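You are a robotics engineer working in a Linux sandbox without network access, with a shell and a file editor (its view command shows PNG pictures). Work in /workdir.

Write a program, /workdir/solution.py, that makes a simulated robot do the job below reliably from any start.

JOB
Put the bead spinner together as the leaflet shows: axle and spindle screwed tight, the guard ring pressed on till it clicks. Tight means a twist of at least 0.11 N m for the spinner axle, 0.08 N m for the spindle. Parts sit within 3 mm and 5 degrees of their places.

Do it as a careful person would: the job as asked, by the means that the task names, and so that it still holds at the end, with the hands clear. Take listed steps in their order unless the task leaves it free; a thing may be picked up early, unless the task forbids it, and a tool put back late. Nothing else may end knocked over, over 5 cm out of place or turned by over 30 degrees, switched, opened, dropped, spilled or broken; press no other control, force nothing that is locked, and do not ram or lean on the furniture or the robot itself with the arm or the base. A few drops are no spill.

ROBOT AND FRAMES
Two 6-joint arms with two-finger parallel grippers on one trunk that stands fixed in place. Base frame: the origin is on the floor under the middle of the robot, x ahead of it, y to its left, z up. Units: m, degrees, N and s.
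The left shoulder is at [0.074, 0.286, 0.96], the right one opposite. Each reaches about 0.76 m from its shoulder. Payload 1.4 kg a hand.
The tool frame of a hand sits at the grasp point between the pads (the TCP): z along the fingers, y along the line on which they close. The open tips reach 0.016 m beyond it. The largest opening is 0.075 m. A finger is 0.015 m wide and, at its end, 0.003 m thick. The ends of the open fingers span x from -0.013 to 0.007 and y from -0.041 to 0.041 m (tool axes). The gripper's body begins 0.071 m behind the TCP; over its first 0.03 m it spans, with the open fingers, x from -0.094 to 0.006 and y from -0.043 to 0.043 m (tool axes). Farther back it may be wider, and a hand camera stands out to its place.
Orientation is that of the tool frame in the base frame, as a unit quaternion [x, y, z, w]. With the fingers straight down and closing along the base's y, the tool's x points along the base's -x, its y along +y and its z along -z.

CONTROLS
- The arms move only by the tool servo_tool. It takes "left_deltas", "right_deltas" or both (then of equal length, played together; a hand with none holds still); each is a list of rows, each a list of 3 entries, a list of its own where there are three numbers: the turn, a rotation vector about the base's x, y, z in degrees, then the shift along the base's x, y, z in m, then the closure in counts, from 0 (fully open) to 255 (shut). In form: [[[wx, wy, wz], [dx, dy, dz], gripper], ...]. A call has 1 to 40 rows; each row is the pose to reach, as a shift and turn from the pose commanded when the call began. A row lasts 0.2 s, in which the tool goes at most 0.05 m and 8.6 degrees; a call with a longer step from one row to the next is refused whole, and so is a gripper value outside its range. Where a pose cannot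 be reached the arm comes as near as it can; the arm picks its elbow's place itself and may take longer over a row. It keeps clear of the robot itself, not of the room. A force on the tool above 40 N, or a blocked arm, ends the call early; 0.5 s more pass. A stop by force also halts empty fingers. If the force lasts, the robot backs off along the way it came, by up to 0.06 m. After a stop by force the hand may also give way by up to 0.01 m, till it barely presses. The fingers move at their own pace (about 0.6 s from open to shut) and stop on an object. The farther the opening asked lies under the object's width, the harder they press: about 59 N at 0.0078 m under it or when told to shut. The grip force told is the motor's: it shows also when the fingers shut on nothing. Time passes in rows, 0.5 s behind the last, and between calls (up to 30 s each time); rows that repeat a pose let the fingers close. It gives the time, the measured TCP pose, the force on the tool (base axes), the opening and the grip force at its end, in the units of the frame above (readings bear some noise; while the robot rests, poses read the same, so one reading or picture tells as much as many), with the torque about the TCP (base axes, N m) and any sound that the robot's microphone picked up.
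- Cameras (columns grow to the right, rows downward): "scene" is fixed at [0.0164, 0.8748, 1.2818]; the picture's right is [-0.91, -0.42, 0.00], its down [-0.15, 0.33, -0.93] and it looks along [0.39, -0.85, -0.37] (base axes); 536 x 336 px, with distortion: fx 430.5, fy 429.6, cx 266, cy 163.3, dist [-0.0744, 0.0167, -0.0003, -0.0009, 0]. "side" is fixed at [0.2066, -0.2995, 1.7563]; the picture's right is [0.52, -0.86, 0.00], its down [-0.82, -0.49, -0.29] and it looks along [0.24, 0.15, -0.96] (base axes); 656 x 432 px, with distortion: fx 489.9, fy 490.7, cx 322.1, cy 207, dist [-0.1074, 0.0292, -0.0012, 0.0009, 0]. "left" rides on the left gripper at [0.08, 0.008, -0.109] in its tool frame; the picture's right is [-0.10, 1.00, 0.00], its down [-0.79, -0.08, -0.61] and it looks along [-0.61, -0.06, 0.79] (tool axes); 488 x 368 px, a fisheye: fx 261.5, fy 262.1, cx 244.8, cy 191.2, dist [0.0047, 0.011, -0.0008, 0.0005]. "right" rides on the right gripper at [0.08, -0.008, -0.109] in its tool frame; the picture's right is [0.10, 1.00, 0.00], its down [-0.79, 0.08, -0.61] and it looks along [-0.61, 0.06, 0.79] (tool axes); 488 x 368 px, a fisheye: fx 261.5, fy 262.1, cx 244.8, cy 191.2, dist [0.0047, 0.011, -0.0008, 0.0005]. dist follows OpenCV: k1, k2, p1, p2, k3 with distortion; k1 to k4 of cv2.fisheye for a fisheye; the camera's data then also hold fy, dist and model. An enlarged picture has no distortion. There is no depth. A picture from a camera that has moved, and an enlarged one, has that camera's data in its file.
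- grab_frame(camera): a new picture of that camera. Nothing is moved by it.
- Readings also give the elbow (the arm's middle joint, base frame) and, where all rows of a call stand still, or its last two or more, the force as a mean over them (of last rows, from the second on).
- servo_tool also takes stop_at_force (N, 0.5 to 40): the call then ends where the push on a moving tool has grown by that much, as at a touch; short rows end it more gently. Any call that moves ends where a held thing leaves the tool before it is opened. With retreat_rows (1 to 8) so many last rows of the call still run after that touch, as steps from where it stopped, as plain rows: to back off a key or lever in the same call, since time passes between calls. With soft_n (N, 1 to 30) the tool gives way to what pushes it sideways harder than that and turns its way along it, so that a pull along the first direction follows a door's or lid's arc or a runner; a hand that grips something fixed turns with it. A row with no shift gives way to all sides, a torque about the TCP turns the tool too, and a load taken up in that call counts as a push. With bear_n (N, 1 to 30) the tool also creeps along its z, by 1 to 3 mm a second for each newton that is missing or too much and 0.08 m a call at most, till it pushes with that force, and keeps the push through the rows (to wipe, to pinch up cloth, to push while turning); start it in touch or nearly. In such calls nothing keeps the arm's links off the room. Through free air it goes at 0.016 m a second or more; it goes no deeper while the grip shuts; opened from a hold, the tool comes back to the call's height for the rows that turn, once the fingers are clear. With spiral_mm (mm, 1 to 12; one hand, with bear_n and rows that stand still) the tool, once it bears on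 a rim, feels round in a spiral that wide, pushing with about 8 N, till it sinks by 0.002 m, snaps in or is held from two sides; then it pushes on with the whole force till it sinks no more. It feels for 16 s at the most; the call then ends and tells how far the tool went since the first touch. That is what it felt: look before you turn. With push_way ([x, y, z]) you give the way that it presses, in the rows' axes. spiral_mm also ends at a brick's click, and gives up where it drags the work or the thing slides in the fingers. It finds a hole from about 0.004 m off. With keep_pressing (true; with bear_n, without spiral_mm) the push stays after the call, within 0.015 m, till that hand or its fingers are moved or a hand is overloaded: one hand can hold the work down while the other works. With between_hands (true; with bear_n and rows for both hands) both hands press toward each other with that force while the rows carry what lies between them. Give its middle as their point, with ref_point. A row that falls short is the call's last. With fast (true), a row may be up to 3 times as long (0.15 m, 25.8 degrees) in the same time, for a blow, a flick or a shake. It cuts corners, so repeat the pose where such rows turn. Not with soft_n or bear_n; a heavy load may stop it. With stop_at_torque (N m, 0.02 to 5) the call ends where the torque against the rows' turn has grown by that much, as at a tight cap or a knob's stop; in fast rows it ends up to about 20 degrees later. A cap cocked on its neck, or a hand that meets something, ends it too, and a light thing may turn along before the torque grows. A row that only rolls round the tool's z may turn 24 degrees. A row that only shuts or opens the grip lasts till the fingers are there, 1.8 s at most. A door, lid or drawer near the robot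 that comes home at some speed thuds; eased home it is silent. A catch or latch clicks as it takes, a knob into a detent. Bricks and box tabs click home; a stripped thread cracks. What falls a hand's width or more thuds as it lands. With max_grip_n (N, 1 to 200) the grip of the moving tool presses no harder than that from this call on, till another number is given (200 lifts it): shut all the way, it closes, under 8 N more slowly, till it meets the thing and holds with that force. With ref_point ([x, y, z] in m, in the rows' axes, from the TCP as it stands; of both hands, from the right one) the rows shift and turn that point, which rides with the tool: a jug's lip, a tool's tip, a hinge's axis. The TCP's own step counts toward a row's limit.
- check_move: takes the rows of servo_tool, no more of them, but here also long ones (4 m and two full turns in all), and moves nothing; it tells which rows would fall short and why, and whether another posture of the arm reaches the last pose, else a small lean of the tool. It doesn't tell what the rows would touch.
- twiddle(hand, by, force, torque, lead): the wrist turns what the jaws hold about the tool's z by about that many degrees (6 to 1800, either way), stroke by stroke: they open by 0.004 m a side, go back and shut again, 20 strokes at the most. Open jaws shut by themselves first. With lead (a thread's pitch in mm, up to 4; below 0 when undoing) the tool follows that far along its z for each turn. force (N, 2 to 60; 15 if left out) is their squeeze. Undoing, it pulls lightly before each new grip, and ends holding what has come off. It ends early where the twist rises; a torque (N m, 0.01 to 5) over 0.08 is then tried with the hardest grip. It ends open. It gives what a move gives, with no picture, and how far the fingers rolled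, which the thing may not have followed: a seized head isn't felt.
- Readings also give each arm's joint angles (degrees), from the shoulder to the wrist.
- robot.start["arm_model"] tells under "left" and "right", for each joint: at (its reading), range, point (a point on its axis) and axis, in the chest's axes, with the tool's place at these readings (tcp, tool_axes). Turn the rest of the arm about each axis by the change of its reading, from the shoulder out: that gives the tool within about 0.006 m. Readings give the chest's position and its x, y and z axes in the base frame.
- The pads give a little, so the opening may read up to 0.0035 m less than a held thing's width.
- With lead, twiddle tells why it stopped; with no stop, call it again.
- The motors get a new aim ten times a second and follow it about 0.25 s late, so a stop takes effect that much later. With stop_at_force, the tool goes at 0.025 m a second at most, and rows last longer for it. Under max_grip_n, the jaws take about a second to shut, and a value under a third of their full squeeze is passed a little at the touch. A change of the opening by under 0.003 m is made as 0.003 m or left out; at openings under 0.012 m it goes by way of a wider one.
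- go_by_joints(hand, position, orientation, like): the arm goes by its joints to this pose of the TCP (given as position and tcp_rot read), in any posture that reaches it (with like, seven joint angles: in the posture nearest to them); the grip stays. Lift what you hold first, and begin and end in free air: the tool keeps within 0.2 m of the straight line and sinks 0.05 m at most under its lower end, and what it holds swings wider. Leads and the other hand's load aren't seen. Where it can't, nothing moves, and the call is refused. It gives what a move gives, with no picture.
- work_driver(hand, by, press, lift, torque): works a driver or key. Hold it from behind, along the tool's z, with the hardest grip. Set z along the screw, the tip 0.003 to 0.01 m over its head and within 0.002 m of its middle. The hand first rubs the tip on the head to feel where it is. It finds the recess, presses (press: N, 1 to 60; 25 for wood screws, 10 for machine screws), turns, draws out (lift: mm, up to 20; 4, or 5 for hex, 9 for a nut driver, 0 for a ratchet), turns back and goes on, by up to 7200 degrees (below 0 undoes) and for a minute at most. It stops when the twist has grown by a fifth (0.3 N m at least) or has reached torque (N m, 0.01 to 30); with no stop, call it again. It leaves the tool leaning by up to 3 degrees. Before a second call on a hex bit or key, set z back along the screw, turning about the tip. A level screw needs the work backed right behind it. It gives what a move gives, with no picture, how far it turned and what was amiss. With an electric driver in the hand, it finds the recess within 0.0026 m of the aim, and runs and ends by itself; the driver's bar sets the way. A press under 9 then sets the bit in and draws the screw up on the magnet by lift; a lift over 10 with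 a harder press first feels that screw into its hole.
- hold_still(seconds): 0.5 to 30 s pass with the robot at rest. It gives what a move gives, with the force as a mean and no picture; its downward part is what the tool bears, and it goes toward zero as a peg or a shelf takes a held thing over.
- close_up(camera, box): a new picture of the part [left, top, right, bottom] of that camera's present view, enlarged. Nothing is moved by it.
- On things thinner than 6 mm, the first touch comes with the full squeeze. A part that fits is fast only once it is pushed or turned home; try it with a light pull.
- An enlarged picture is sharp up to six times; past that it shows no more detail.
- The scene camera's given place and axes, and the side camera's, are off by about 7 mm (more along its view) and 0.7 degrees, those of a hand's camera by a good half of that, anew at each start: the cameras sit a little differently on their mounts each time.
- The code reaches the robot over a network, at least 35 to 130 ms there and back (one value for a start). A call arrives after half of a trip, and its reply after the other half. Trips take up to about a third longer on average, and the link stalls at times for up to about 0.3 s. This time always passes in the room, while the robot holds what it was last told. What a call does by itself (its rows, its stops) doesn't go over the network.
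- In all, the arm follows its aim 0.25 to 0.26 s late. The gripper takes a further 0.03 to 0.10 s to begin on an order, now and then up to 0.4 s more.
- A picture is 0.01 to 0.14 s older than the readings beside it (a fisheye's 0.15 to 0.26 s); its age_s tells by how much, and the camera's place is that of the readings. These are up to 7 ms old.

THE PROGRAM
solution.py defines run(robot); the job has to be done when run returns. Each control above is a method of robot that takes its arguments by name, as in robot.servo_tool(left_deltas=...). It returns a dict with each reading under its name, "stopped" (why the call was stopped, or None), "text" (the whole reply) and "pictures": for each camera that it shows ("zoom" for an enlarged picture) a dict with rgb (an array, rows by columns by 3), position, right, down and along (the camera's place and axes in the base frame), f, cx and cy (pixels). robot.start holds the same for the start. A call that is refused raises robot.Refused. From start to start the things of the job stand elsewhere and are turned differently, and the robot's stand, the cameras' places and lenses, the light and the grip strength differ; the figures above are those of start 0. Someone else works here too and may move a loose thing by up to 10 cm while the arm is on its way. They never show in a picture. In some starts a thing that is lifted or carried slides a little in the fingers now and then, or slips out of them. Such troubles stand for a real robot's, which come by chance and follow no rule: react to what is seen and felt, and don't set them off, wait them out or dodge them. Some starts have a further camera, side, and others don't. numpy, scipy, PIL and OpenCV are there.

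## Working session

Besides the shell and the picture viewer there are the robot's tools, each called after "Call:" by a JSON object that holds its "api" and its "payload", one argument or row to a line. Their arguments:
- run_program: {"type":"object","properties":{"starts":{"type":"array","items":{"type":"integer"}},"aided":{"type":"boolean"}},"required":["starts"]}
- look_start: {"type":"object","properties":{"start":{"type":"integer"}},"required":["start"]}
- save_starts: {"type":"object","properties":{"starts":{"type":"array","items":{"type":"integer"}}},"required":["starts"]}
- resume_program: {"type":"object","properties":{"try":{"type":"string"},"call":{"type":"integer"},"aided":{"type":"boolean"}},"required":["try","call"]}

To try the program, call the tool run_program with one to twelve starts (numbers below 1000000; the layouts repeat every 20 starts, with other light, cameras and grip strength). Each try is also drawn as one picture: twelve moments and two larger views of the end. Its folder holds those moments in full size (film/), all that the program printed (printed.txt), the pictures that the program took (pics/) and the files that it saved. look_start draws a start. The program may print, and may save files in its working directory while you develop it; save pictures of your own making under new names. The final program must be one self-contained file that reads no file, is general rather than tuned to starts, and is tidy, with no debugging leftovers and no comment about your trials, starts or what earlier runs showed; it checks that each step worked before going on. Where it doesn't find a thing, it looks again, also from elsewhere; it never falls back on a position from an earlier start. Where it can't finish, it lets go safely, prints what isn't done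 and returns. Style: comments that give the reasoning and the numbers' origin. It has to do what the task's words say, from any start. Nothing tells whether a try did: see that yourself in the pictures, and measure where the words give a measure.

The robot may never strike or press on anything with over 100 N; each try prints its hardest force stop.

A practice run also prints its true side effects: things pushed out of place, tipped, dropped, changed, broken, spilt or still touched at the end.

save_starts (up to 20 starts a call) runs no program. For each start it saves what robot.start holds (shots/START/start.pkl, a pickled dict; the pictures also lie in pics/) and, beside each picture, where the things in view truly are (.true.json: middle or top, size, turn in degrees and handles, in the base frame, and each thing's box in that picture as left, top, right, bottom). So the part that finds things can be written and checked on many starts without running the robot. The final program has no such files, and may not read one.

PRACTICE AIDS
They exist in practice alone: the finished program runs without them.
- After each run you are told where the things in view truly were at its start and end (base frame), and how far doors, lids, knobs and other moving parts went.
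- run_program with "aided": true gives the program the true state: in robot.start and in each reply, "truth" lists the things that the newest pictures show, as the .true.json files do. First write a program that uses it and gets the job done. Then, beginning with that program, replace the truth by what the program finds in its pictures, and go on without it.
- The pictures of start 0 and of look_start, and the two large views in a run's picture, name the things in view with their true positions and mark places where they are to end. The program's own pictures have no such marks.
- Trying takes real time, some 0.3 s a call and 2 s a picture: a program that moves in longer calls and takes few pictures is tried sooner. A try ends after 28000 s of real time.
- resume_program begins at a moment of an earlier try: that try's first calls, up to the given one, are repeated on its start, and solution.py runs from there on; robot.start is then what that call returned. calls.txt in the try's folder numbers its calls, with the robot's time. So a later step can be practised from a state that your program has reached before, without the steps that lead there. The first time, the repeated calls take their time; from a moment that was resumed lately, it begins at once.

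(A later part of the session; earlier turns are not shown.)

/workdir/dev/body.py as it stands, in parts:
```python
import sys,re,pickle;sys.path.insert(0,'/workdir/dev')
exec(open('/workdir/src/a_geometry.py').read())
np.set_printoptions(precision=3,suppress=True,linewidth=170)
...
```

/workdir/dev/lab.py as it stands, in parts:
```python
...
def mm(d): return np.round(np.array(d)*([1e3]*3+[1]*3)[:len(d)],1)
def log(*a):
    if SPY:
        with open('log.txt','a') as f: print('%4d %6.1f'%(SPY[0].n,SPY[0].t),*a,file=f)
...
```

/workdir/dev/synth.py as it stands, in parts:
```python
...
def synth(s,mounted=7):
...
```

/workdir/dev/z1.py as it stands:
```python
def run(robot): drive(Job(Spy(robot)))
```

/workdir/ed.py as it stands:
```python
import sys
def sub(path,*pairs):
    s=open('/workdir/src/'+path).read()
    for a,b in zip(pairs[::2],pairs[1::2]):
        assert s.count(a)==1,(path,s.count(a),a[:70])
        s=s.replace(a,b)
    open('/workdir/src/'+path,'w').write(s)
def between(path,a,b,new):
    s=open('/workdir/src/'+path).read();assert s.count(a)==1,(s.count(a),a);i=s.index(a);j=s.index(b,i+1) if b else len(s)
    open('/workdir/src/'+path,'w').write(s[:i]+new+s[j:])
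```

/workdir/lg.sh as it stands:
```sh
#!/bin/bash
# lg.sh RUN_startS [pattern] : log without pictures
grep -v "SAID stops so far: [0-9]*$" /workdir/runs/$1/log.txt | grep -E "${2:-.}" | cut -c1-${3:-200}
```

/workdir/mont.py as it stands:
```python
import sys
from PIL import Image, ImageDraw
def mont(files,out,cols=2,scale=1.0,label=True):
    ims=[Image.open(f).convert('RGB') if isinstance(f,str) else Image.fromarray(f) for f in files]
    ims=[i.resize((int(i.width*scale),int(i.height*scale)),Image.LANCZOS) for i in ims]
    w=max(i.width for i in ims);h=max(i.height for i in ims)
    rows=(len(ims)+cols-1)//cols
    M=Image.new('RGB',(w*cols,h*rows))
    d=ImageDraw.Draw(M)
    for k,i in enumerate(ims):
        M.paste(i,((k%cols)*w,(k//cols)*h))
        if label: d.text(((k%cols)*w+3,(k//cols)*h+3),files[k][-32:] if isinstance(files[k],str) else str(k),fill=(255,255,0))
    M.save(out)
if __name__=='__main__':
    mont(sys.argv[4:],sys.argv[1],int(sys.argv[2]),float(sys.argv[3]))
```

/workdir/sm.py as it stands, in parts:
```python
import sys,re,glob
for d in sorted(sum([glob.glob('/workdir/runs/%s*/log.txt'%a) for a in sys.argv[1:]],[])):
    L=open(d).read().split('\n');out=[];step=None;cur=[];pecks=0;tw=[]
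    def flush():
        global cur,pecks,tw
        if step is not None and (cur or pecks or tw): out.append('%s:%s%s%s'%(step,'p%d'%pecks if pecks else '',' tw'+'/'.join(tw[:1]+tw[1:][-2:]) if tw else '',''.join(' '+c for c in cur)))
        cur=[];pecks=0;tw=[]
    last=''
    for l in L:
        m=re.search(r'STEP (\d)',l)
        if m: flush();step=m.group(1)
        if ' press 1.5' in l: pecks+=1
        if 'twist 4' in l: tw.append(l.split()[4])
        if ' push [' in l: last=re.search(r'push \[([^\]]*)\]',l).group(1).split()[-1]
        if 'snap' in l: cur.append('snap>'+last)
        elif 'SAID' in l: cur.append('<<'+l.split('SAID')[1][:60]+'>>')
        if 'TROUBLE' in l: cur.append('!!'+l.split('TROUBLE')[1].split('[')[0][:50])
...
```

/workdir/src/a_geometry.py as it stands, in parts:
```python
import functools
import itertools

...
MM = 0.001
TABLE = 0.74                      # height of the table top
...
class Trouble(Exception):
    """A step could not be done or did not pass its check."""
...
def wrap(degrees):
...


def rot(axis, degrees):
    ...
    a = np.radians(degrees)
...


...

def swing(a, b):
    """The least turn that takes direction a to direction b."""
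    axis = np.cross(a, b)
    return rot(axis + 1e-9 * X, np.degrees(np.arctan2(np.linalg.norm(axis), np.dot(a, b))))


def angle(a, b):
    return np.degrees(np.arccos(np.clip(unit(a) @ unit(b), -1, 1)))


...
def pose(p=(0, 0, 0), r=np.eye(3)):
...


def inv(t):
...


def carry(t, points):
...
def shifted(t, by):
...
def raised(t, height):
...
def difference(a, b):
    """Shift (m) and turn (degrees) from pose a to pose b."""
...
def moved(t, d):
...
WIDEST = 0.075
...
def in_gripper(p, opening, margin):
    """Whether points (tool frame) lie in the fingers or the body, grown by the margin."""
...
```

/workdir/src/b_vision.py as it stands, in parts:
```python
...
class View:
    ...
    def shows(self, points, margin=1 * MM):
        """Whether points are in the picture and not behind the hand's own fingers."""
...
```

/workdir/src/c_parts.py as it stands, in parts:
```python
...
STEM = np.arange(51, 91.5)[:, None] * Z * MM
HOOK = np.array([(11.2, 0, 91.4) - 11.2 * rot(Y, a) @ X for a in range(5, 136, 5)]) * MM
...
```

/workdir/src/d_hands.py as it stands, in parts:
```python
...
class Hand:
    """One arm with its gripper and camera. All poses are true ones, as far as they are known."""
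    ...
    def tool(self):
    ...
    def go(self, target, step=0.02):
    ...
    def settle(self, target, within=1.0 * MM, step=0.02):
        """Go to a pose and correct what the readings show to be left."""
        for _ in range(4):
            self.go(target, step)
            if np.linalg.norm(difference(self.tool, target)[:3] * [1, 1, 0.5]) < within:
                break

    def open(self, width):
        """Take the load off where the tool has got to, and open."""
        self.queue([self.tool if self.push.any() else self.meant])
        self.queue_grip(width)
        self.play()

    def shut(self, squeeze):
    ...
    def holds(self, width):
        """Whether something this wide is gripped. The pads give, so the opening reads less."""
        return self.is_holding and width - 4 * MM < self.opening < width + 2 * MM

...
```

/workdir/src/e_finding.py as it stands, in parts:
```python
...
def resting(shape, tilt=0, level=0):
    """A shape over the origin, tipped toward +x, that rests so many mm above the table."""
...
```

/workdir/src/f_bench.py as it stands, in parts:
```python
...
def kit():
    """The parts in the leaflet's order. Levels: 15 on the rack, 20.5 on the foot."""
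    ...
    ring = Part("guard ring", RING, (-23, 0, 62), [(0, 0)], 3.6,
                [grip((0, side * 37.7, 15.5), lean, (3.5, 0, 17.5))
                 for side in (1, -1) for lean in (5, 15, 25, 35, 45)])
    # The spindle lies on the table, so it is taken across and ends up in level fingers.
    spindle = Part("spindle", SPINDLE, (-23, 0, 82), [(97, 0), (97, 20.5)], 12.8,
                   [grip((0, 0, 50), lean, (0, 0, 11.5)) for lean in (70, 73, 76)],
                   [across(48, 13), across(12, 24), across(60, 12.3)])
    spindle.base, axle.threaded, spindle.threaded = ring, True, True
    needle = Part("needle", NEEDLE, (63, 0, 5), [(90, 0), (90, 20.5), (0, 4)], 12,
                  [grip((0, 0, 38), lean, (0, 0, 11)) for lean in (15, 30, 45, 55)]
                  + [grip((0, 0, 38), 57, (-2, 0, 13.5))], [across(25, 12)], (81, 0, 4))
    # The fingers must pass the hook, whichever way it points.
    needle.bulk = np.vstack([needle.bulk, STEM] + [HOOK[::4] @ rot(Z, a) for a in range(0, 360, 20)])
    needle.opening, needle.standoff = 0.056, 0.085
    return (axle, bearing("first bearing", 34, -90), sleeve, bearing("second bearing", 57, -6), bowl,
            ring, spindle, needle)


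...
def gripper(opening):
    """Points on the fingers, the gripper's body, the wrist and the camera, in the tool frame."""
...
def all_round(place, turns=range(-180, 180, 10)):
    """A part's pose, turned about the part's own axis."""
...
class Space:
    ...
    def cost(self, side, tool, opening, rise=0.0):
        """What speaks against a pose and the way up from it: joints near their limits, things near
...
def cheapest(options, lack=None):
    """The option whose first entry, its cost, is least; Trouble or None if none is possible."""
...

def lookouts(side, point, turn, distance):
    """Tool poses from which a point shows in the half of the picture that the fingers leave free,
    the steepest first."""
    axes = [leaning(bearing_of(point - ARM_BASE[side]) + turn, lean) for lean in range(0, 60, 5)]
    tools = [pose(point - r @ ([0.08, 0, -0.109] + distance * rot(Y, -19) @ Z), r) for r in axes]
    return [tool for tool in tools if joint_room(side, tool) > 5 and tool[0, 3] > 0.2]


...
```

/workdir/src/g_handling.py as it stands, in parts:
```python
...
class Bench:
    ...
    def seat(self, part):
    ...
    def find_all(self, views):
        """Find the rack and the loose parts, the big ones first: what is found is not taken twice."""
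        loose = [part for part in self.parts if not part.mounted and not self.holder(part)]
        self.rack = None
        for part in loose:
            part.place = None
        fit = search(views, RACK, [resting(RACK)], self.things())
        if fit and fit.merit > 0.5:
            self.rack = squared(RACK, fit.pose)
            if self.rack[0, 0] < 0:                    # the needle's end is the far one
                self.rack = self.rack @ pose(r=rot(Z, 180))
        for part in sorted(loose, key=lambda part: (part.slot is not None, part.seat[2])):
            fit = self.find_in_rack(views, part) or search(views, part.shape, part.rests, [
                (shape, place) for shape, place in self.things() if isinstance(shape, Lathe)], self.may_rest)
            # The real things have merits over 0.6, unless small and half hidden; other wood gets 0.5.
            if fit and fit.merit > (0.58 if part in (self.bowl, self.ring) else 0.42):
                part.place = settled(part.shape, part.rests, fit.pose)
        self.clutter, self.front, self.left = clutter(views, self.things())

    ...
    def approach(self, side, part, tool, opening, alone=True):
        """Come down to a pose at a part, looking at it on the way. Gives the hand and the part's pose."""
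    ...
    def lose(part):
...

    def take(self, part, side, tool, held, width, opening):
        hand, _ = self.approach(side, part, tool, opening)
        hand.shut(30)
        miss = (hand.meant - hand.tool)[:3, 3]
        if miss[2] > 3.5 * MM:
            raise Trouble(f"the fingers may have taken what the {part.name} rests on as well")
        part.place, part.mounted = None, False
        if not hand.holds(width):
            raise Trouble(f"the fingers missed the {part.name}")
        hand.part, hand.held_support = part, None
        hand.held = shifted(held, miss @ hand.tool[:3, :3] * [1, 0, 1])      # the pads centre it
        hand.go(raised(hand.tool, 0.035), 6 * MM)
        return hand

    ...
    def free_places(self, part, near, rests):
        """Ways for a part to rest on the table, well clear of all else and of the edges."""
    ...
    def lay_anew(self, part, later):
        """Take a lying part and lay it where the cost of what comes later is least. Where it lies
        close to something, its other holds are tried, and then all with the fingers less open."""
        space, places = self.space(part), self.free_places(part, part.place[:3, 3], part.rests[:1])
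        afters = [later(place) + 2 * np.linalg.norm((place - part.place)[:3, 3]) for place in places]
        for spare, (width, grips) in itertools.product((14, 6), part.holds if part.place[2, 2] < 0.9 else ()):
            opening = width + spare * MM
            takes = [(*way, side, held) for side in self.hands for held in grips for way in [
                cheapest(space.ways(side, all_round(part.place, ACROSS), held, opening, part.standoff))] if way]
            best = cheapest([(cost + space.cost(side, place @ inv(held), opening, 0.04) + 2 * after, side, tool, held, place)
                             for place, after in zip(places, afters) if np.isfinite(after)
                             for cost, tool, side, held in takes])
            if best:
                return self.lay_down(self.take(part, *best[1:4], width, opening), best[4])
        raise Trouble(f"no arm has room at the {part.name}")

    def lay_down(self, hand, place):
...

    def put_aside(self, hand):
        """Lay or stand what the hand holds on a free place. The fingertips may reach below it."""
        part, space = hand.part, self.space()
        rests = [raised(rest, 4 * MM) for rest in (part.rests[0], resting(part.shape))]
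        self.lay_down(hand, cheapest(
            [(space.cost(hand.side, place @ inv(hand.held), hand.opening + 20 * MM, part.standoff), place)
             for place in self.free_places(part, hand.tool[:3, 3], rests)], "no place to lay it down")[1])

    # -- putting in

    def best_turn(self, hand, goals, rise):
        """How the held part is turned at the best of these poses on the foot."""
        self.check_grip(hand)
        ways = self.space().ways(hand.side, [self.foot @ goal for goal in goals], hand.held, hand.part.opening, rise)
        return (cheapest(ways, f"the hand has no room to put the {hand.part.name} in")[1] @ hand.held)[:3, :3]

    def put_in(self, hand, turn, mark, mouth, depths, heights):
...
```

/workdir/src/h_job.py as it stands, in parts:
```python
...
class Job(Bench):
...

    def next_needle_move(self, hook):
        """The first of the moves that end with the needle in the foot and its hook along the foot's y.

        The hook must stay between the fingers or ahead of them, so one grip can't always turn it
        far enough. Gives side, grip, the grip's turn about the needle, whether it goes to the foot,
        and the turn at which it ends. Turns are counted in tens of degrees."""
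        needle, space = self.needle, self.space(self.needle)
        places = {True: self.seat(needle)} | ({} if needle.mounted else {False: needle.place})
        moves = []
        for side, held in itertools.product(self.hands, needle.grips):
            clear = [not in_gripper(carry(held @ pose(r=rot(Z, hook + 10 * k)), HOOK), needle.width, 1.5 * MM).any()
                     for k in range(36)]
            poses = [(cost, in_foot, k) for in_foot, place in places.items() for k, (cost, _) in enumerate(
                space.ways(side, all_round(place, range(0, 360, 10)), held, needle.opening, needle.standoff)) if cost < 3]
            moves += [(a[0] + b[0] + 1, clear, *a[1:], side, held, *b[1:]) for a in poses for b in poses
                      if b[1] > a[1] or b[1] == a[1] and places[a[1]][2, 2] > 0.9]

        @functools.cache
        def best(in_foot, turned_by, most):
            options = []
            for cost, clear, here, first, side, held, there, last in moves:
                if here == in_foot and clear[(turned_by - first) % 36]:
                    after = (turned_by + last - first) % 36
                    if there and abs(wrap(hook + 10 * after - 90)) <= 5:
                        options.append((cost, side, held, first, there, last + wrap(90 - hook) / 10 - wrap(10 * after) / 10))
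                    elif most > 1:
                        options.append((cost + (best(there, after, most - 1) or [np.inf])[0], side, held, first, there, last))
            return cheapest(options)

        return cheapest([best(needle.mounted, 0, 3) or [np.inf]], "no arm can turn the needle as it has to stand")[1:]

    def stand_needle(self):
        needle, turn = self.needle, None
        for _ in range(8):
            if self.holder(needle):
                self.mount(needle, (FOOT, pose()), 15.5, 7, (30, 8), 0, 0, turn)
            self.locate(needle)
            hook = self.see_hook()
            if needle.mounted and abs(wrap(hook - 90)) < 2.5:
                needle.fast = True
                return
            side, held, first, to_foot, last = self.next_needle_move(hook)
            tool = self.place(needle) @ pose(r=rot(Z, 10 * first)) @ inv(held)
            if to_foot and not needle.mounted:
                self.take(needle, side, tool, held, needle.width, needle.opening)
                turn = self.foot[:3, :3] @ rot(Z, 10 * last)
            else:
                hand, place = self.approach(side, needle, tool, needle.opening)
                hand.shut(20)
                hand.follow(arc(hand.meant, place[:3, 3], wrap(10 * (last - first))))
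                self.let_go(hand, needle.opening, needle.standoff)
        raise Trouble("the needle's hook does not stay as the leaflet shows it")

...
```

```bash
cd /workdir && cat dev/off.py | head -20; cat dev/synth.py | head -60; cat > dev/t27.py <<'E'
exec(open('/workdir/dev/off.py').read())
n=kit()[-1]
for held in n.grips:
    print('lean',round(angle(held[:3,2],-Z)))
    for slip in (0,2,4,6,8):
        print('  ',slip,''.join('.' if not any(in_gripper(carry(held@pose(r=rot(Z,a)),HOOK)+s*MM*held[:3,0],n.width,1.5*MM).any() for s in(-slip,0,slip)) else '#' for a in range(0,181,5)))
E
python dev/t27.py
```

```text
# offline helpers
import glob,sys,os,pickle
sys.path.insert(0,'/workdir');os.chdir('/workdir')
for f in sorted(glob.glob('/workdir/src/[a-z]_*.py'))+['/workdir/dev/lab.py']: exec(compile(open(f).read(),f,'exec'))
from mont import mont
def viewof(e): return View(e['lens'],e['tint'],e['tool'],e['mount'],e['opening'])
def refit(path):
    e=restore(path);return Fit(viewof(e),e['shape'],e['guess'],e['spread'],e['covers'])
exec(open('/workdir/dev/t15.py').read().split('class Stop')[0])
import json
def truths(s): 
    out={}
    for f in glob.glob(f'shots/{s}/pics/*.true.json'):
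        for t in json.load(open(f))['things']: out.setdefault(t['name'],t)
    return out
def synth(s,mounted=7):
    j=load('runs/041_start17/job_7.pkl');T=truths(s);f=T['spinner foot']
    lf=T.get('leaflet');old=np.array([0.747,-0.02,0])
    c=j.clutter;c=c[(c[:,0]>0.62)&(abs(c[:,1]+.02)<.2)]
    j.clutter=c+((np.array([*lf['centre'][:2],0])-old) if lf else np.array([f['centre'][0]-.554,f['centre'][1]+.022,0]))
    j.calibration.state[:]=0;j.calibration.state[24:]=*f['centre'][:2],f['yaw']
    r=T.get('peg block') or dict(centre=[f['centre'][0]-.036,f['centre'][1]-.158],yaw=0);j.rack=pose([*r['centre'][:2],TABLE],rot(Z,r['yaw']))
    if j.rack[0,0]<0: j.rack=j.rack@pose(r=rot(Z,180))
    for i,p in enumerate(j.parts): p.mounted=i<mounted;p.place=None;p.proud=0
    j.needle.place=pose(carry(j.rack,j.needle.slot))
    return j
lean 15
   0 ...###############################...
   2 ...###############################...
   4 ...###############################...
   6 ...###############################...
   8 ...###############################...
lean 30
   0 ...###############################...
   2 ...###############################...
   4 ...###############################...
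   6 ...###############################...
   8 ...###############################...
lean 45
   0 ......############################...
   2 .....#############################...
   4 .....#############################...
   6 ....##############################...
   8 ....##############################...
lean 55
   0 ....................##############...
   2 ...................###############...
   4 ................##################...
   6 ............######################...
   8 .........#########################...
lean 57
   0 ........................##########...
   2 ......................############...
   4 .....................#############...
   6 ....................##############...
   8 ...................###############...
```

```bash
cd /workdir && cp -r src src_old5 && python - <<'E'
exec(open('/workdir/ed.py').read())
sub('f_bench.py',
'''    # The fingers must pass the hook, whichever way it points.
    needle.bulk = np.vstack([needle.bulk, STEM] + [HOOK[::4] @ rot(Z, a) for a in range(0, 360, 20)])
''',
'''    # The fingers must pass the hook, whichever way it points, so all the room that it sweeps counts.
    needle.bulk = np.vstack([needle.bulk, STEM] + [HOOK[::4] @ rot(Z, turn) - drop * Z for turn in range(0, 360, 20)
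                                                   for drop in np.arange(0, 0.05, 8 * MM)])
''',
'''[(90, 0), (90, 20.5), (0, 4)], 12,''','''[(90, 0), (90, 20.5), (0, 4)], 11.4,''')
sub('d_hands.py',
'''        for _ in range(4):
            self.go(target, step)
            if np.linalg.norm(difference(self.tool, target)[:3] * [1, 1, 0.5]) < within:
                break
''',
'''        for _ in range(4):
            sag = self.sag
            self.go(target, step)
            miss = difference(self.tool, target)[:3]
            if np.linalg.norm(miss) > 12 * MM:
                self.sag = sag
                raise Trouble(f"the {self.side} hand has met something")
            if np.linalg.norm(miss * [1, 1, 0.5]) < within:
                break
''',
'''width - 4 * MM < self.opening < width + 2 * MM''','''width - 4 * MM < self.opening < width + 1 * MM''')
sub('g_handling.py',
'''        hand, _ = self.approach(side, part, tool, opening)
        hand.shut(30)
        miss = (hand.meant - hand.tool)[:3, 3]
        if miss[2] > 3.5 * MM:
            raise Trouble(f"the fingers may have taken what the {part.name} rests on as well")
        part.place, part.mounted = None, False
        if not hand.holds(width):
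            raise Trouble(f"the fingers missed the {part.name}")
        hand.part, hand.held_support = part, None
''',
'''        hand, _ = self.approach(side, part, tool, opening)
        self.shut_on(hand, part, width, 30)
        miss = (hand.meant - hand.tool)[:3, 3]
        if miss[2] > 3.5 * MM:
            hand.open(opening)
            raise Trouble(f"the fingers may have taken what the {part.name} rests on as well")
        part.place, part.mounted = None, False
        hand.part, hand.held_support = part, None
''',
'''    def take(self, part, side, tool, held, width, opening):
''',
'''    def shut_on(self, hand, part, width, squeeze):
        """Grip a part. Any other opening than its width means a miss, or a part that is caught askew."""
        opening = hand.opening
        hand.shut(squeeze)
        if not hand.holds(width):
            hand.open(opening)
            self.lose(part)

    def take(self, part, side, tool, held, width, opening):
''')
sub('h_job.py',
'''            clear = [not in_gripper(carry(held @ pose(r=rot(Z, hook + 10 * k)), HOOK), needle.width, 1.5 * MM).any()
                     for k in range(36)]
''',
'''            risks = [hook_risk(held, hook + 10 * k, needle.width) for k in range(36)]
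''',
'''(a[0] + b[0] + 1, clear, *a[1:]''','''(a[0] + b[0] + 1, risks, *a[1:]''',
'''            for cost, clear, here, first, side, held, there, last in moves:
                if here == in_foot and clear[(turned_by - first) % 36]:
''',
'''            for cost, risks, here, first, side, held, there, last in moves:
                cost += risks[(turned_by - first) % 36]
                if here == in_foot and np.isfinite(cost):
''',
'''                hand.shut(20)
''','''                self.shut_on(hand, needle, needle.width, 20)
''')
sub('f_bench.py',
'''def lookouts(side''',
'''def hook_risk(held, turn, opening):
    """What speaks against a grip on the needle whose hook is turned so: the fingers would meet the
    wire, or they would if they were some mm off."""
    hook = carry(held @ pose(r=rot(Z, turn)), HOOK)
    return sum(cost for slip, cost in ((0, np.inf), (3 * MM, 1.2), (6 * MM, 0.6)) if any(
        in_gripper(hook + way * slip * held[:3, 0], opening, 1.5 * MM).any() for way in (1, -1)))


def lookouts(side''')
E
grep -h "shut" runs/05[0-2]_*/log.txt | awk '{print $NF}' | sort -n | awk '{printf "%s ",$1*1000}' | fold -w 200 | head -20; ls dev
```

```text
0 2.7 3 3.1 3.1 3.1 3.2 3.2 3.4 3.4 3.7 3.8 6.4 6.4 6.4 6.5 6.5 6.5 6.5 6.5 6.5 6.5 6.5 6.5 6.5 6.5 6.5 6.5 6.5 6.5 6.5 6.5 6.5 6.5 6.5 6.5 6.5 6.5 6.6 6.6 6.6 6.6 6.6 6.6 6.6 6.7 6.7 6.7 6.7 6.7 6.7 
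10.1 10.2 10.6 10.6 10.6 10.7 10.8 10.8 10.8 10.8 10.8 10.8 10.8 10.8 10.8 10.8 10.8 10.8 10.9 10.9 10.9 10.9 10.9 10.9 11 11 11 11 11.1 11.4 11.5 11.5 11.5 11.5 11.6 11.6 11.6 11.6 11.6 11.6 11.7 11.
7 11.7 11.8 11.8 11.8 11.8 11.8 11.8 11.8 11.9 11.9 11.9 11.9 12 12 12 12 12 12.1 12.1 12.2 12.2 12.2 12.2 12.2 12.2 12.3 12.5 12.6 12.7 12.8 12.8 12.9 12.9 12.9 12.9 13 13 13 13 13.6 20.5 20.5 20.6 2
0.6 20.6 20.7 20.7 20.7 20.7 20.7 20.7 20.7 20.8 20.8 20.8 20.8 20.8 20.9 20.9 20.9 20.9 20.9 20.9 21.1 21.3 23.9 24.3 24.3 24.4 24.4 24.5 24.5 24.5 24.5 24.5 24.5 24.5 24.5 24.6 24.6 24.6 24.6 24.7 2
4.7 24.7 24.7 24.8 24.8 24.8 25.1 32.8 32.9 33 33.1 33.1 33.1 33.1 33.2 33.3 33.4 33.5 33.7 base.py
body.py
cal.py
cal2.py
dbg.py
e1.py
e2.py
e3.py
e4.py
e5.py
fing.py
fing2.py
fit.py
kin.py
lab.py
off.py
p3.py
p4.py
plot.py
prof.py
prof2.py
proto.py
reach.py
st.py
synth.py
t.py
t1.py
t10.py
t11.py
t12.py
t13.py
t14.py
t15.py
t16.py
t17.py
t18.py
t19.py
t2.py
t20.py
t21.py
t22.py
t23.py
t24.py
t25.py
t26.py
t27.py
t3.py
t4.py
t5.py
t6.py
t7.py
t8.py
t9.py
x1.py
x10.py
x11.py
x12.py
x13.py
x14.py
x15.py
x16.py
x17.py
x18.py
x19.py
x2.py
x3.py
x4.py
x5.py
x6.py
x7.py
x8.py
x9.py
y1.py
y2.py
z1.py
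z2.py
z3.py
z4.py
z5.py
z6.py
z7.py
```

```bash
cd /workdir && ./lg.sh 052_start127 "TROUBLE|STEP|MOVE|HOOK |shut|FOUND|SAID" 260 | tail -32
```

```text
 167  416.7 shut left 0.0206
 212  464.1 STEP 3 slide the sleeve on
 220  479.2 shut left 0.0128
 239  499.2 STEP 4 slide the second bearing on
 248  514.8 shut left 0.0206
 267  533.4 STEP 5 lay the spindle ready
 267  533.4 STEP 6 set the bowl on
 277  549.0 shut left 0.033
 316  600.0 STEP 7 press the guard ring on
 324  615.8 shut left 0.0031
 360  657.2 SAID heard: snap
 363  660.0 STEP 8 screw the spindle on
 377  684.9 shut left 0.0117
 462 1006.7 shut right 0.0117
 503 1055.1 STEP 9 stand the needle in the foot
 508 1070.4 HOOK 193.2 world -166.8 T:needle [0.523, -0.075] y103 t0 z0.744 T:r foot [0.511, 0.098] y92 t0 z0.74
 508 1070.4 MOVE right lean 30 (0, False, 4)
 516 1088.3 shut right 0.0109
 523 1101.0 HOOK 232.5 world -127.5 T:needle [0.526, -0.079] y142 t0 z0.744 T:r foot [0.511, 0.098] y92 t0 z0.74
 523 1101.0 MOVE left lean 55 (33, True, np.float64(18.74602200400565))
 536 1128.3 shut left 0.0136
 590 1187.4 SAID stopped in row 2 (left hand): the force on the tool passed its limit at 42 N (the readings are from after the stop); the commanded pose is now the measured one
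 590 1187.4 TROUBLE stopped in row 2 (left hand): the force on the tool passed its limit at 42 N (the readings are from after the stop); the commanded pose is now the measured one [('stand_needle', 1950), ('mount', 1721), ('put_in', 1647), ('settle', 884), ('g
 594 1189.2 TROUBLE the hand has no room to put the needle in [('stand_needle', 1950), ('mount', 1718), ('best_turn', 1620), ('cheapest', 1229)]
 595 1191.7 TROUBLE no place to lay it down [('recover', 1981), ('put_aside', 1610), ('cheapest', 1229)]
 596 1191.7 TROUBLE the hand has no room to put the needle in [('stand_needle', 1950), ('mount', 1718), ('best_turn', 1620), ('cheapest', 1229)]
 610 1221.6 FOUND foot [507.5  97.1] 92 rack [406.5 187.2] needle None
 611 1221.6 TROUBLE the hand has no room to put the needle in [('stand_needle', 1950), ('mount', 1718), ('best_turn', 1620), ('cheapest', 1229)]
 611 1221.6 TROUBLE no place to lay it down [('recover', 1981), ('put_aside', 1610), ('cheapest', 1229)]
 612 1221.6 TROUBLE the hand has no room to put the needle in [('stand_needle', 1950), ('mount', 1718), ('best_turn', 1620), ('cheapest', 1229)]
 613 1221.6 TROUBLE the hand has no room to put the needle in [('stand_needle', 1950), ('mount', 1718), ('best_turn', 1620), ('cheapest', 1229)]
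 613 1221.6 TROUBLE no place to lay it down [('recover', 1981), ('put_aside', 1610), ('cheapest', 1229)]
```

```bash
cd /workdir && cat > dev/t28.py <<'E'
exec(open('/workdir/dev/synth.py').read())
for s in map(int,sys.argv[1:]):
    res=[];t0=time.time()
    for hook in range(-180,180,60):
        j=synth(s);n=j.needle;h=hook+7*s%60;txt=''
        try:
            for k in range(6):
                side,held,first,to_foot,last=j.next_needle_move(h)
                r=hook_risk(held,h-10*first,n.width)
                txt+='%s%d%s'%(side[0],angle(held[:3,2],-Z),'!' if r>1 else "'" if r>0 else '')
                h=h+10*(last-first)
                if to_foot: n.mounted=True;n.place=None
                if n.mounted and abs(wrap(h-90))<2.5: break
        except Trouble as e: txt+='XXXX'
        res.append(txt)
    print(s,' '.join('%-16s'%r for r in res),round(time.time()-t0),flush=True)
E
(python dev/t28.py 0 1 2 3 4 5 6 7 8 9 > /tmp/a.txt &  python dev/t28.py 10 11 12 13 14 15 16 17 18 19 > /tmp/b.txt; wait); cat /tmp/a.txt /tmp/b.txt
```

```text
0 r45r57           r57              r57              r57              r45r57           r55r55           11
1 r45r57           r57              r57              r57              r45r57           r57r55           11
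2 r15r55           r55              r55              r55              r15r55           r15r55           16
3 r15r55           r55              r55              r55              r15r55           r15r55           15
4 r30r57           r57              r57              r57              r55r57           r30r57           11
5 r57              r55              r55              r57              r30r55           r15r55           11
6 r15r55           r55              r55              r57              r15r55           r15r55           19
7 r45l57           l57              r57l57           r57r57l57        r57r57r57l57     r57l57           23
8 r55              r57              r57              r57              r55r57           r30r57           11
9 r30r57           r57              r57              r57              r57              r30r57           19
10 r15r57           r57              r57              r55              r15r57           r15r57           17
11 r15r57           r55              r57              r55              r15r57           r15r57           17
12 r30r57           r57              r57              r57              r45r57           r30r57           14
13 r30r57           r57              r57              r55              r45r55           r45r57           14
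14 r57              r55              r55              r15r55           r15r55           r15r55           13
15 r30r57           r57              r57              r55              r45r55           r45r57           13
16 r55'             r57              r55              r55              r15r55           r30r57           23
17 r55              r57              r57              r30r57           r45r57           r30r57           14
18 r30r57           r57              r57              r55              r55              r15r57           18
19 r45r57           r57              r57              r57              r45r57           r57r55           15
```

```bash
cd /workdir && python - <<'E'
exec(open('/workdir/ed.py').read())
between('g_handling.py','    def put_aside(self, hand):','    # -- putting in','''    def put_aside(self, hand):
        """Lay or stand what the hand holds on a free place, or else set it down just as it is held.
        The fingertips may reach below it."""
        part, space, now = hand.part, self.space(), hand.tool @ hand.held
        lowest = np.vstack([carry(now, part.bulk), carry(hand.tool, gripper(WIDEST))])[:, 2].min()
        as_held = shifted(now, (TABLE - lowest) * Z - carry(now, part.shape.middle) * [1, 1, 0])
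        ways = [(penalty + space.cost(hand.side, place @ inv(hand.held), hand.opening + 20 * MM), place)
                for rest, penalty in ((part.rests[0], 0), (resting(part.shape), 0), (as_held, 10))
                for place in self.free_places(part, hand.tool[:3, 3], [raised(rest, 4 * MM)])]
        self.lay_down(hand, cheapest(ways, "there is no place to lay it down")[1])

''')
sub('g_handling.py','''hand.opening + 20 * MM), place)
                for rest, penalty''','''hand.opening + 20 * MM, 0.035), place)
                for rest, penalty''',
'''            # The real things have merits over 0.6, unless small and half hidden; other wood gets 0.5.
''','''            # Bowl and ring are plain to see, and other wood is half like the bowl: they must fit better.
''')
E
cat src/[a-z]_*.py > /tmp/f.py; awk 'length>110 {print FILENAME": "FNR": "length}' src/*.py | wc -l;  awk 'length>120 {print FILENAME": "FNR": "length}' src/*.py; python -m pyflakes /tmp/f.py 2>&1 | head; python - <<'E'
import re,collections
s=open('/tmp/f.py').read()
names=set(re.findall(r'def (\w+)',s))|set(re.findall(r'^([A-Z_]+)\b',s,re.M))|set(re.findall(r'self\.(\w+)',s))
c=collections.Counter(re.findall(r'\w+',s))
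print([n for n in names if c[n]<2])
E
```

```text
21
src/g_handling.py: 353: 125
src/h_job.py: 241: 122
src/h_job.py: 253: 125
src/h_job.py: 255: 126
python3.13: No module named pyflakes
['swing']
```

```bash
cd /workdir && python - <<'E'
exec(open('/workdir/ed.py').read())
between('a_geometry.py','def swing(a, b):','def angle(a, b):','')
sub('a_geometry.py','import functools\n','''"""Puts the bead spinner together as its leaflet shows.

The order is: axle into the foot, bearing, sleeve, bearing, bowl, guard ring, spindle, and the
needle into the foot's other hole.

The joints read some millimetres and degrees wrong, which is more than the parts allow. So all fine
work is steered by the hands' own cameras: the outlines of the known shapes are fitted to the
pictures, for the part in the fingers and for the place where it is to go, and only the difference
between the two is moved.
"""
import functools
''')
sub('g_handling.py','''            best = cheapest([(cost + space.cost(side, place @ inv(held), opening, 0.04) + 2 * after, side, tool, held, place)
                             for place''','''            best = cheapest([(cost + space.cost(side, place @ inv(held), opening, 0.04) + 2 * after,
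                              side, tool, held, place)
                             for place''')
between('h_job.py','    def next_needle_move(self, hook):','    def stand_needle(self):','''    def next_needle_move(self, hook):
        """The first of the moves that end with the needle in the foot and its hook along the foot's y.

        The hook must stay between the fingers or ahead of them, so one grip can't always turn it
        far enough. Gives side, grip, the grip's turn about the needle, whether it goes to the foot,
        and the turn at which it ends. Turns are counted in tens of degrees."""
        needle, space = self.needle, self.space(self.needle)
        places = {True: self.seat(needle)} | ({} if needle.mounted else {False: needle.place})
        moves = []
        for side, held in itertools.product(self.hands, needle.grips):
            risks = [hook_risk(held, hook + 10 * k, needle.width) for k in range(36)]
            poses = [(cost, in_foot, k) for in_foot, place in places.items() for k, (cost, _) in enumerate(
                space.ways(side, all_round(place, range(0, 360, 10)), held, needle.opening, needle.standoff))
                if cost < 3]
            moves += [(a[0] + b[0] + 1, risks, *a[1:], side, held, *b[1:]) for a in poses for b in poses
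                      if b[1] > a[1] or b[1] == a[1] and places[a[1]][2, 2] > 0.9]

        @functools.cache
        def best(in_foot, turned_by, most):
            options = []
            for cost, risks, here, first, side, held, there, last in moves:
                cost += risks[(turned_by - first) % 36]
                if here == in_foot and np.isfinite(cost):
                    after = (turned_by + last - first) % 36
                    wanting = wrap(90 - hook - 10 * after)
                    if there and abs(wanting) <= 5:
                        options.append((cost, side, held, first, there, last + wanting / 10))
                    elif most > 1 and (rest := best(there, after, most - 1)):
                        options.append((cost + rest[0], side, held, first, there, last))
            return cheapest(options)

        move = best(needle.mounted, 0, 3)
        if not move:
            raise Trouble("no arm can turn the needle as it has to stand")
        return move[1:]

''')
E
cat >> dev/lab.py <<'E'
_settle=Hand.settle
def settle(s,target,*a,**k):
    try: _settle(s,target,*a,**k)
    finally:
        m=difference(s.tool,target)[:3]
        if np.linalg.norm(m)>4*MM: log('MISS',s.side,mm(m))
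Hand.settle=settle
E
python dev/t28.py 7 8; ./mk.sh dev/z1.py
```

```text
7 r45l57           l57              r57l57           r57r57l57        r57r57r57l57     r57l57           18
8 r55              r57              r57              r57              r55r57           r30r57           12
```

Call:
{"api": "run_program", "payload": {
  "starts": [147,140,150,161,162,163],
  "aided": true
}}

```text
start 147: the program ran to its end; ended at 1144 s after 522 calls; force stops 0; side effects: none; picture: runs/056_start147/film.png
truly, at the start (base frame, m): spinner foot middle [0.512, 0.093, 0.75], turned 95.0 degrees; ball bearing middle [0.437, -0.064, 0.768], turned 84.0 degrees; ball bearing middle [0.354, -0.054, 0.768], turned 84.0 degrees; spacer sleeve middle [0.395, -0.059, 0.773], turned 84.0 degrees; spinner bowl middle [0.518, 0.249, 0.77], turned 91.0 degrees; beading needle middle [0.524, -0.076, 0.796], turned 104.0 degrees; spinner axle middle [0.373, -0.147, 0.753], turned 137.0 degrees; guard ring middle [0.372, 0.268, 0.752], turned -113.0 degrees; spindle middle [0.365, 0.063, 0.75], turned 177.0 degrees; peg block middle [0.443, -0.064, 0.755], turned -96.0 degrees; brake cheek middle [0.408, -0.315, 0.774], turned -93.0 degrees; leaflet middle [0.699, 0.071, 0.873], turned -90.0 degrees; plain cheek middle [0.478, -0.315, 0.771], turned -86.0 degrees; coil bridge middle [0.553, -0.275, 0.779], turned 3.0 degrees; brake cheek middle [0.408, -0.395, 0.774], turned -87.0 degrees
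truly, at the end (base frame, m): spinner foot middle [0.512, 0.096, 0.75], turned 90.0 degrees; ball bearing middle [0.512, 0.073, 0.8], turned 3.0 degrees; ball bearing middle [0.512, 0.073, 0.778], turned -173.0 degrees; spacer sleeve middle [0.512, 0.073, 0.789], turned 140.0 degrees; spinner bowl middle [0.512, 0.073, 0.803], turned -3.0 degrees; beading needle middle [0.505, 0.159, 0.797], turned 92.0 degrees; spinner axle middle [0.512, 0.073, 0.779], turned 105.0 degrees; guard ring middle [0.512, 0.073, 0.814], turned -174.0 degrees; spindle middle [0.512, 0.073, 0.858], turned 11.0 degrees; brake cheek middle [0.408, -0.395, 0.774], turned -87.0 degrees; brake cheek middle [0.408, -0.315, 0.774], turned -93.0 degrees; seed bead dish middle [0.383, -0.52, 0.753], turned 90.0 degrees; plain cheek middle [0.478, -0.395, 0.771], turned -94.0 degrees; plain cheek middle [0.478, -0.315, 0.771], turned -86.0 degrees; coil bridge middle [0.553, -0.385, 0.779], turned -3.0 degrees; coil bridge middle [0.553, -0.275, 0.779], turned 3.0 degrees
Trouble: stopped in row 5 (right hand): the held thing left the tool; the commanded pose is now the measured one

start 140: the program ran to its end; ended at 1098 s after 512 calls; force stops 0; side effects: none; picture: runs/056_start140/film.png
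truly, at the start (base frame, m): spinner foot middle [0.55, -0.082, 0.75], turned -90.0 degrees; ball bearing middle [0.482, -0.247, 0.768], turned 85.0 degrees; ball bearing middle [0.398, -0.24, 0.768], turned 85.0 degrees; spacer sleeve middle [0.44, -0.244, 0.773], turned 85.0 degrees; spinner bowl middle [0.546, 0.103, 0.77], turned 86.0 degrees; beading needle middle [0.569, -0.257, 0.796], turned 105.0 degrees; spinner axle middle [0.556, -0.364, 0.753], turned 120.0 degrees; guard ring middle [0.397, 0.102, 0.752], turned 81.0 degrees; spindle middle [0.393, -0.148, 0.75], turned 144.0 degrees; peg block middle [0.488, -0.248, 0.755], turned -95.0 degrees; brake cheek middle [0.458, -0.465, 0.774], turned -93.0 degrees; plain cheek middle [0.528, -0.465, 0.771], turned -86.0 degrees; brake cheek middle [0.458, -0.545, 0.774], turned -87.0 degrees; coil bridge middle [0.603, -0.425, 0.779], turned 3.0 degrees; plain cheek middle [0.528, -0.545, 0.771], turned -94.0 degrees
truly, at the end (base frame, m): spinner foot middle [0.532, -0.075, 0.75], turned -100.0 degrees; ball bearing middle [0.537, -0.052, 0.8], turned 135.0 degrees; ball bearing middle [0.537, -0.052, 0.778], turned 85.0 degrees; spacer sleeve middle [0.537, -0.052, 0.789], turned 41.0 degrees; spinner bowl middle [0.536, -0.052, 0.803], turned 61.0 degrees; beading needle middle [0.527, -0.138, 0.797], turned -100.0 degrees; spinner axle middle [0.536, -0.052, 0.779], turned -164.0 degrees; guard ring middle [0.536, -0.052, 0.814], turned 4.0 degrees; spindle middle [0.536, -0.052, 0.858], turned 176.0 degrees; brake cheek middle [0.458, -0.465, 0.774], turned -93.0 degrees; brake cheek middle [0.458, -0.545, 0.774], turned -87.0 degrees; plain cheek middle [0.528, -0.465, 0.771], turned -86.0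 degrees; peg block middle [0.486, -0.247, 0.755], turned -94.0 degrees; plain cheek middle [0.528, -0.545, 0.771], turned -94.0 degrees; seed bead dish middle [0.433, -0.67, 0.753], turned 90.0 degrees; coil bridge middle [0.603, -0.425, 0.779], turned 3.0 degrees
Trouble: the place for the bowl is not to be seen
Trouble: the place for the bowl is not to be seen
Trouble: there is no place to lay it down

start 150: the program ran to its end; ended at 1431 s after 670 calls; force stops 0; side effects: none; picture: runs/056_start150/film.png
truly, at the start (base frame, m): spinner foot middle [0.464, -0.097, 0.75], turned -87.0 degrees; ball bearing middle [0.388, -0.274, 0.768], turned 91.0 degrees; ball bearing middle [0.304, -0.276, 0.768], turned 91.0 degrees; spacer sleeve middle [0.346, -0.275, 0.773], turned 91.0 degrees; spinner bowl middle [0.459, 0.086, 0.77], turned 88.0 degrees; beading needle middle [0.476, -0.275, 0.796], turned 111.0 degrees; spinner axle middle [0.335, -0.083, 0.753], turned -11.0 degrees; guard ring middle [0.331, 0.064, 0.752], turned -84.0 degrees; spindle middle [0.296, -0.159, 0.75], turned -178.0 degrees; peg block middle [0.394, -0.274, 0.755], turned -89.0 degrees; brake cheek middle [0.358, -0.465, 0.774], turned -93.0 degrees; coil bridge middle [0.503, -0.425, 0.779], turned 3.0 degrees; plain cheek middle [0.428, -0.465, 0.771], turned -86.0 degrees; brake cheek middle [0.358, -0.545, 0.774], turned -87.0 degrees; leaflet middle [0.64, -0.075, 0.873], turned -90.0 degrees; plain cheek middle [0.428, -0.545, 0.771], turned -94.0 degrees
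truly, at the end (base frame, m): spinner foot middle [0.461, -0.091, 0.75], turned -88.0 degrees; ball bearing middle [0.46, -0.068, 0.778], turned 164.0 degrees; spinner bowl middle [0.46, -0.068, 0.803], turned -7.0 degrees; beading needle middle [0.47, -0.154, 0.797], turned -89.0 degrees; spinner axle middle [0.46, -0.068, 0.779], turned 52.0 degrees; guard ring middle [0.46, -0.068, 0.814], turned 149.0 degrees; spindle middle [0.46, -0.068, 0.858], turned 45.0 degrees; brake cheek middle [0.358, -0.465, 0.774], turned -93.0 degrees; brake cheek middle [0.358, -0.545, 0.774], turned -87.0 degrees; plain cheek middle [0.428, -0.465, 0.771], turned -86.0 degrees; plain cheek middle [0.428, -0.545, 0.771], turned -94.0 degrees; peg block middle [0.395, -0.276, 0.755], turned -90.0 degrees; coil bridge middle [0.503, -0.425, 0.779], turned 3.0 degrees; seed bead dish middle [0.333, -0.67, 0.753], turned 90.0 degrees; coil bridge middle [0.503, -0.535, 0.779], turned -3.0 degrees
Trouble: the axle is not where it should be
Trouble: the axle is not where it should be
Trouble: the guard ring is not where it should be

start 161: the program ran to its end; ended at 1201 s after 531 calls; force stops 0; side effects: none; picture: runs/056_start161/film.png
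truly, at the start (base frame, m): spinner foot middle [0.51, -0.037, 0.75], turned -86.0 degrees; ball bearing middle [0.461, -0.223, 0.768], turned 81.0 degrees; ball bearing middle [0.378, -0.21, 0.768], turned 81.0 degrees; spacer sleeve middle [0.419, -0.217, 0.773], turned 81.0 degrees; spinner bowl middle [0.519, 0.177, 0.77], turned 93.0 degrees; beading needle middle [0.547, -0.238, 0.796], turned 101.0 degrees; spinner axle middle [0.395, 0.003, 0.753], turned 45.0 degrees; guard ring middle [0.392, 0.118, 0.752], turned 91.0 degrees; spindle middle [0.367, -0.086, 0.75], turned -91.0 degrees; brake cheek middle [0.408, -0.495, 0.774], turned -87.0 degrees; brake cheek middle [0.408, -0.415, 0.774], turned -93.0 degrees; seed bead dish middle [0.383, -0.62, 0.753], turned 90.0 degrees; plain cheek middle [0.478, -0.495, 0.771], turned -94.0 degrees; plain cheek middle [0.478, -0.415, 0.771], turned -86.0 degrees; coil bridge middle [0.553, -0.485, 0.779], turned -3.0 degrees; coil bridge middle [0.553, -0.375, 0.779], turned 3.0 degrees
truly, at the end (base frame, m): spinner foot middle [0.501, -0.033, 0.75], turned -94.0 degrees; ball bearing middle [0.502, -0.01, 0.8], turned 109.0 degrees; ball bearing middle [0.502, -0.01, 0.778], turned 159.0 degrees; spacer sleeve middle [0.503, -0.01, 0.789], turned -158.0 degrees; spinner bowl middle [0.503, -0.011, 0.803], turned 43.0 degrees; beading needle middle [0.503, -0.097, 0.797], turned -92.0 degrees; spinner axle middle [0.502, -0.011, 0.779], turned 175.0 degrees; guard ring middle [0.503, -0.011, 0.814], turned 70.0 degrees; spindle middle [0.503, -0.011, 0.858], turned -149.0 degrees; brake cheek middle [0.408, -0.415, 0.774], turned -93.0 degrees; brake cheek middle [0.408, -0.495, 0.774], turned -87.0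 degrees; plain cheek middle [0.478, -0.415, 0.771], turned -86.0 degrees; plain cheek middle [0.478, -0.495, 0.771], turned -94.0 degrees; seed bead dish middle [0.383, -0.62, 0.753], turned 90.0 degrees; peg block middle [0.465, -0.224, 0.755], turned -99.0 degrees; coil bridge middle [0.553, -0.375, 0.779], turned 3.0 degrees
Trouble: the axle is not where it should be

start 162: the program ran to its end; ended at 1248 s after 559 calls; force stops 0; side effects: none; picture: runs/056_start162/film.png
truly, at the start (base frame, m): spinner foot middle [0.369, -0.037, 0.75], turned -72.0 degrees; ball bearing middle [0.358, -0.206, 0.768], turned 94.0 degrees; ball bearing middle [0.274, -0.211, 0.768], turned 94.0 degrees; spacer sleeve middle [0.316, -0.209, 0.773], turned 94.0 degrees; spinner bowl middle [0.431, 0.178, 0.77], turned 86.0 degrees; beading needle middle [0.445, -0.203, 0.796], turned 114.0 degrees; spinner axle middle [0.324, -0.274, 0.753], turned 11.0 degrees; guard ring middle [0.287, 0.155, 0.752], turned 90.0 degrees; spindle middle [0.237, -0.042, 0.75], turned 90.0 degrees; peg block middle [0.364, -0.206, 0.755], turned -86.0 degrees; brake cheek middle [0.308, -0.415, 0.774], turned -93.0 degrees; coil bridge middle [0.453, -0.375, 0.779], turned 3.0 degrees; plain cheek middle [0.378, -0.415, 0.771], turned -86.0 degrees; brake cheek middle [0.308, -0.495, 0.774], turned -87.0 degrees; plain cheek middle [0.378, -0.495, 0.771], turned -94.0 degrees; coil bridge middle [0.453, -0.485, 0.779], turned -3.0 degrees
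truly, at the end (base frame, m): spinner foot middle [0.364, -0.035, 0.75], turned -75.0 degrees; ball bearing middle [0.358, -0.013, 0.8], turned 142.0 degrees; ball bearing middle [0.358, -0.013, 0.778], turned -35.0 degrees; spacer sleeve middle [0.358, -0.013, 0.789], turned 54.0 degrees; spinner bowl middle [0.358, -0.013, 0.803], turned -31.0 degrees; beading needle middle [0.386, -0.094, 0.797], turned -76.0 degrees; spinner axle middle [0.358, -0.013, 0.779], turned 141.0 degrees; guard ring middle [0.358, -0.013, 0.814], turned -48.0 degrees; spindle middle [0.358, -0.013, 0.858], turned 62.0 degrees; brake cheek middle [0.308, -0.415, 0.774], turned -93.0 degrees; brake cheek middle [0.308, -0.495, 0.774], turned -87.0 degrees; plain cheek middle [0.378, -0.415, 0.771], turned -86.0 degrees; plain cheek middle [0.378, -0.495, 0.771], turned -94.0 degrees; coil bridge middle [0.453, -0.375, 0.779], turned 3.0 degrees; coil bridge middle [0.453, -0.485, 0.779], turned -3.0 degrees; seed bead dish middle [0.283, -0.62, 0.753], turned 90.0 degrees

start 163: the program ran to its end; ended at 1296 s after 592 calls; force stops 0; side effects: none; picture: runs/056_start163/film.png
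truly, at the start (base frame, m): spinner foot middle [0.446, -0.145, 0.75], turned -85.0 degrees; ball bearing middle [0.412, -0.28, 0.768], turned 90.0 degrees; ball bearing middle [0.328, -0.28, 0.768], turned 90.0 degrees; spacer sleeve middle [0.37, -0.28, 0.773], turned 90.0 degrees; spinner bowl middle [0.483, 0.038, 0.77], turned 89.0 degrees; beading needle middle [0.499, -0.282, 0.796], turned 110.0 degrees; spinner axle middle [0.291, -0.169, 0.753], turned -137.0 degrees; guard ring middle [0.339, 0.061, 0.752], turned 100.0 degrees; spindle middle [0.367, -0.385, 0.75], turned -109.0 degrees; peg block middle [0.418, -0.28, 0.755], turned -90.0 degrees; brake cheek middle [0.358, -0.515, 0.774], turned -93.0 degrees; plain cheek middle [0.428, -0.515, 0.771], turned -86.0 degrees; coil bridge middle [0.503, -0.475, 0.779], turned 3.0 degrees; brake cheek middle [0.358, -0.595, 0.774], turned -87.0 degrees; plain cheek middle [0.428, -0.595, 0.771], turned -94.0 degrees; coil bridge middle [0.503, -0.585, 0.779], turned -3.0 degrees
truly, at the end (base frame, m): spinner foot middle [0.441, -0.141, 0.75], turned -89.0 degrees; ball bearing middle [0.44, -0.117, 0.8], turned 39.0 degrees; ball bearing middle [0.44, -0.117, 0.778], turned 175.0 degrees; spacer sleeve middle [0.44, -0.117, 0.789], turned -5.0 degrees; spinner bowl middle [0.44, -0.118, 0.803], turned 4.0 degrees; beading needle middle [0.449, -0.203, 0.797], turned -89.0 degrees; spinner axle middle [0.44, -0.118, 0.779], turned -87.0 degrees; guard ring middle [0.44, -0.118, 0.814], turned -11.0 degrees; spindle middle [0.44, -0.118, 0.858], turned 147.0 degrees; brake cheek middle [0.358, -0.515, 0.774], turned -93.0 degrees; brake cheek middle [0.358, -0.595, 0.774], turned -87.0 degrees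; plain cheek middle [0.428, -0.515, 0.771], turned -86.0 degrees; peg block middle [0.417, -0.28, 0.755], turned -90.0 degrees; plain cheek middle [0.428, -0.595, 0.771], turned -94.0 degrees; coil bridge middle [0.503, -0.475, 0.779], turned 3.0 degrees; coil bridge middle [0.503, -0.585, 0.779], turned -3.0 degrees
Trouble: the axle is not where it should be
```

```bash
cd /workdir; python sm.py 056; for s in 147 140 150 161 162 163; do echo == $s; ./lg.sh 056_start$s "MISS|TROUBLE" 230; done
```

```text
056_start140 1091.6 1:p2 tw0.02/0.22/0.54 | 2:p4 | 3:p3 | 4:p1 | 6:p4 !! the place for the bowl is not to be seen  !! the place for the bowl is not to be seen  !! there is no place to lay it down  | 7:p1 snap>-14. | 8:p1 tw0.02/0.12/0.14 | 9:p2 m m m
056_start147 1138.3 1:p2 tw0.02/0.44 << stopped in row 5 (right hand): the held thing left the tool>> !! stopped in row 5 (right hand): the held thing lef survey | 2:p4 | 3:p3 | 4:p1 | 6:p4 | 7:p1 snap>-14. | 8:p1 tw-0.0/0.08/0.12 | 9:p2 m m
056_start150 1425.5 1:p6 tw-0.01/0.18/0.34 !! the axle is not where it should be  survey !! the axle is not where it should be  survey | 2:p4 | 3:p3 | 4:p1 | 6:p4 | 7:p1 !! the guard ring is not where it should be  survey snap>-16. | 8:p1 tw-0.0/0.11 | 9:p2 m m
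056_start161 1194.4 1:p2 tw0.04/0.35 !! the axle is not where it should be  survey | 2:p4 | 3:p3 | 4:p1 | 6:p4 | 7:p1 snap>-16. | 8:p2 tw0.01/0.09/0.15 | 9:p2 m m m
056_start162 1240.7 1:p2 tw0.03/0.26 | 2:p4 survey | 3:p3 | 4:p1 | 6:p6 | 7:p1 snap>-12. | 8:p1 tw0.03/0.12/0.15 | 9:p2 m m m
056_start163 1289.4 1:p2 tw0.02/0.33 !! the axle is not where it should be  survey | 2:p4 | 3:p3 | 4:p1 | 6:p6 | 7:p1 snap>-16. | 8:p3 tw0.02/0.13/0.16 | 9:p2 m m
== 147
  31   86.6 TROUBLE stopped in row 5 (right hand): the held thing left the tool; the commanded pose is now the measured one [('screw_in_axle', 1824), ('stand_axle_up', 1815), ('put_in', 1664), ('travel', 1340), ('follow', 865), ('
== 140
 243  492.2 TROUBLE the place for the bowl is not to be seen [('set_bowl', 1860), ('mount', 1750), ('put_in', 1682)]
 250  498.4 TROUBLE the place for the bowl is not to be seen [('set_bowl', 1860), ('mount', 1750), ('put_in', 1682)]
 251  500.9 TROUBLE there is no place to lay it down [('recover', 2015), ('put_aside', 1641), ('cheapest', 1239)]
== 150
  92  145.9 TROUBLE the axle is not where it should be [('screw_in_axle', 1825), ('mount', 1751), ('leave', 1757), ('new', 2125), ('confirm', 1708), ('lose', 1515)]
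 130  258.7 TROUBLE the axle is not where it should be [('screw_in_axle', 1824), ('stand_axle_up', 1814), ('holder_of', 1731), ('fetch', 1586), ('lay_ready', 1581), ('lay_anew', 1619), ('lay_down', 1630), ('new', 2125), ('inspect'
 422  832.5 TROUBLE the guard ring is not where it should be [('press_ring_on', 1865), ('mount', 1745), ('holder_of', 1731), ('fetch', 1587), ('take', 1526), ('new', 2125), ('approach', 1505), ('lose', 1515)]
== 161
  23   75.4 TROUBLE the axle is not where it should be [('screw_in_axle', 1824), ('stand_axle_up', 1814), ('holder_of', 1731), ('fetch', 1587), ('take', 1526), ('new', 2125), ('approach', 1505), ('lose', 1515)]
== 162
== 163
  22   76.1 TROUBLE the axle is not where it should be [('screw_in_axle', 1824), ('stand_axle_up', 1814), ('holder_of', 1731), ('fetch', 1586), ('lay_ready', 1581), ('lay_anew', 1619), ('take', 1526), ('new', 2125), ('approach', 1
```

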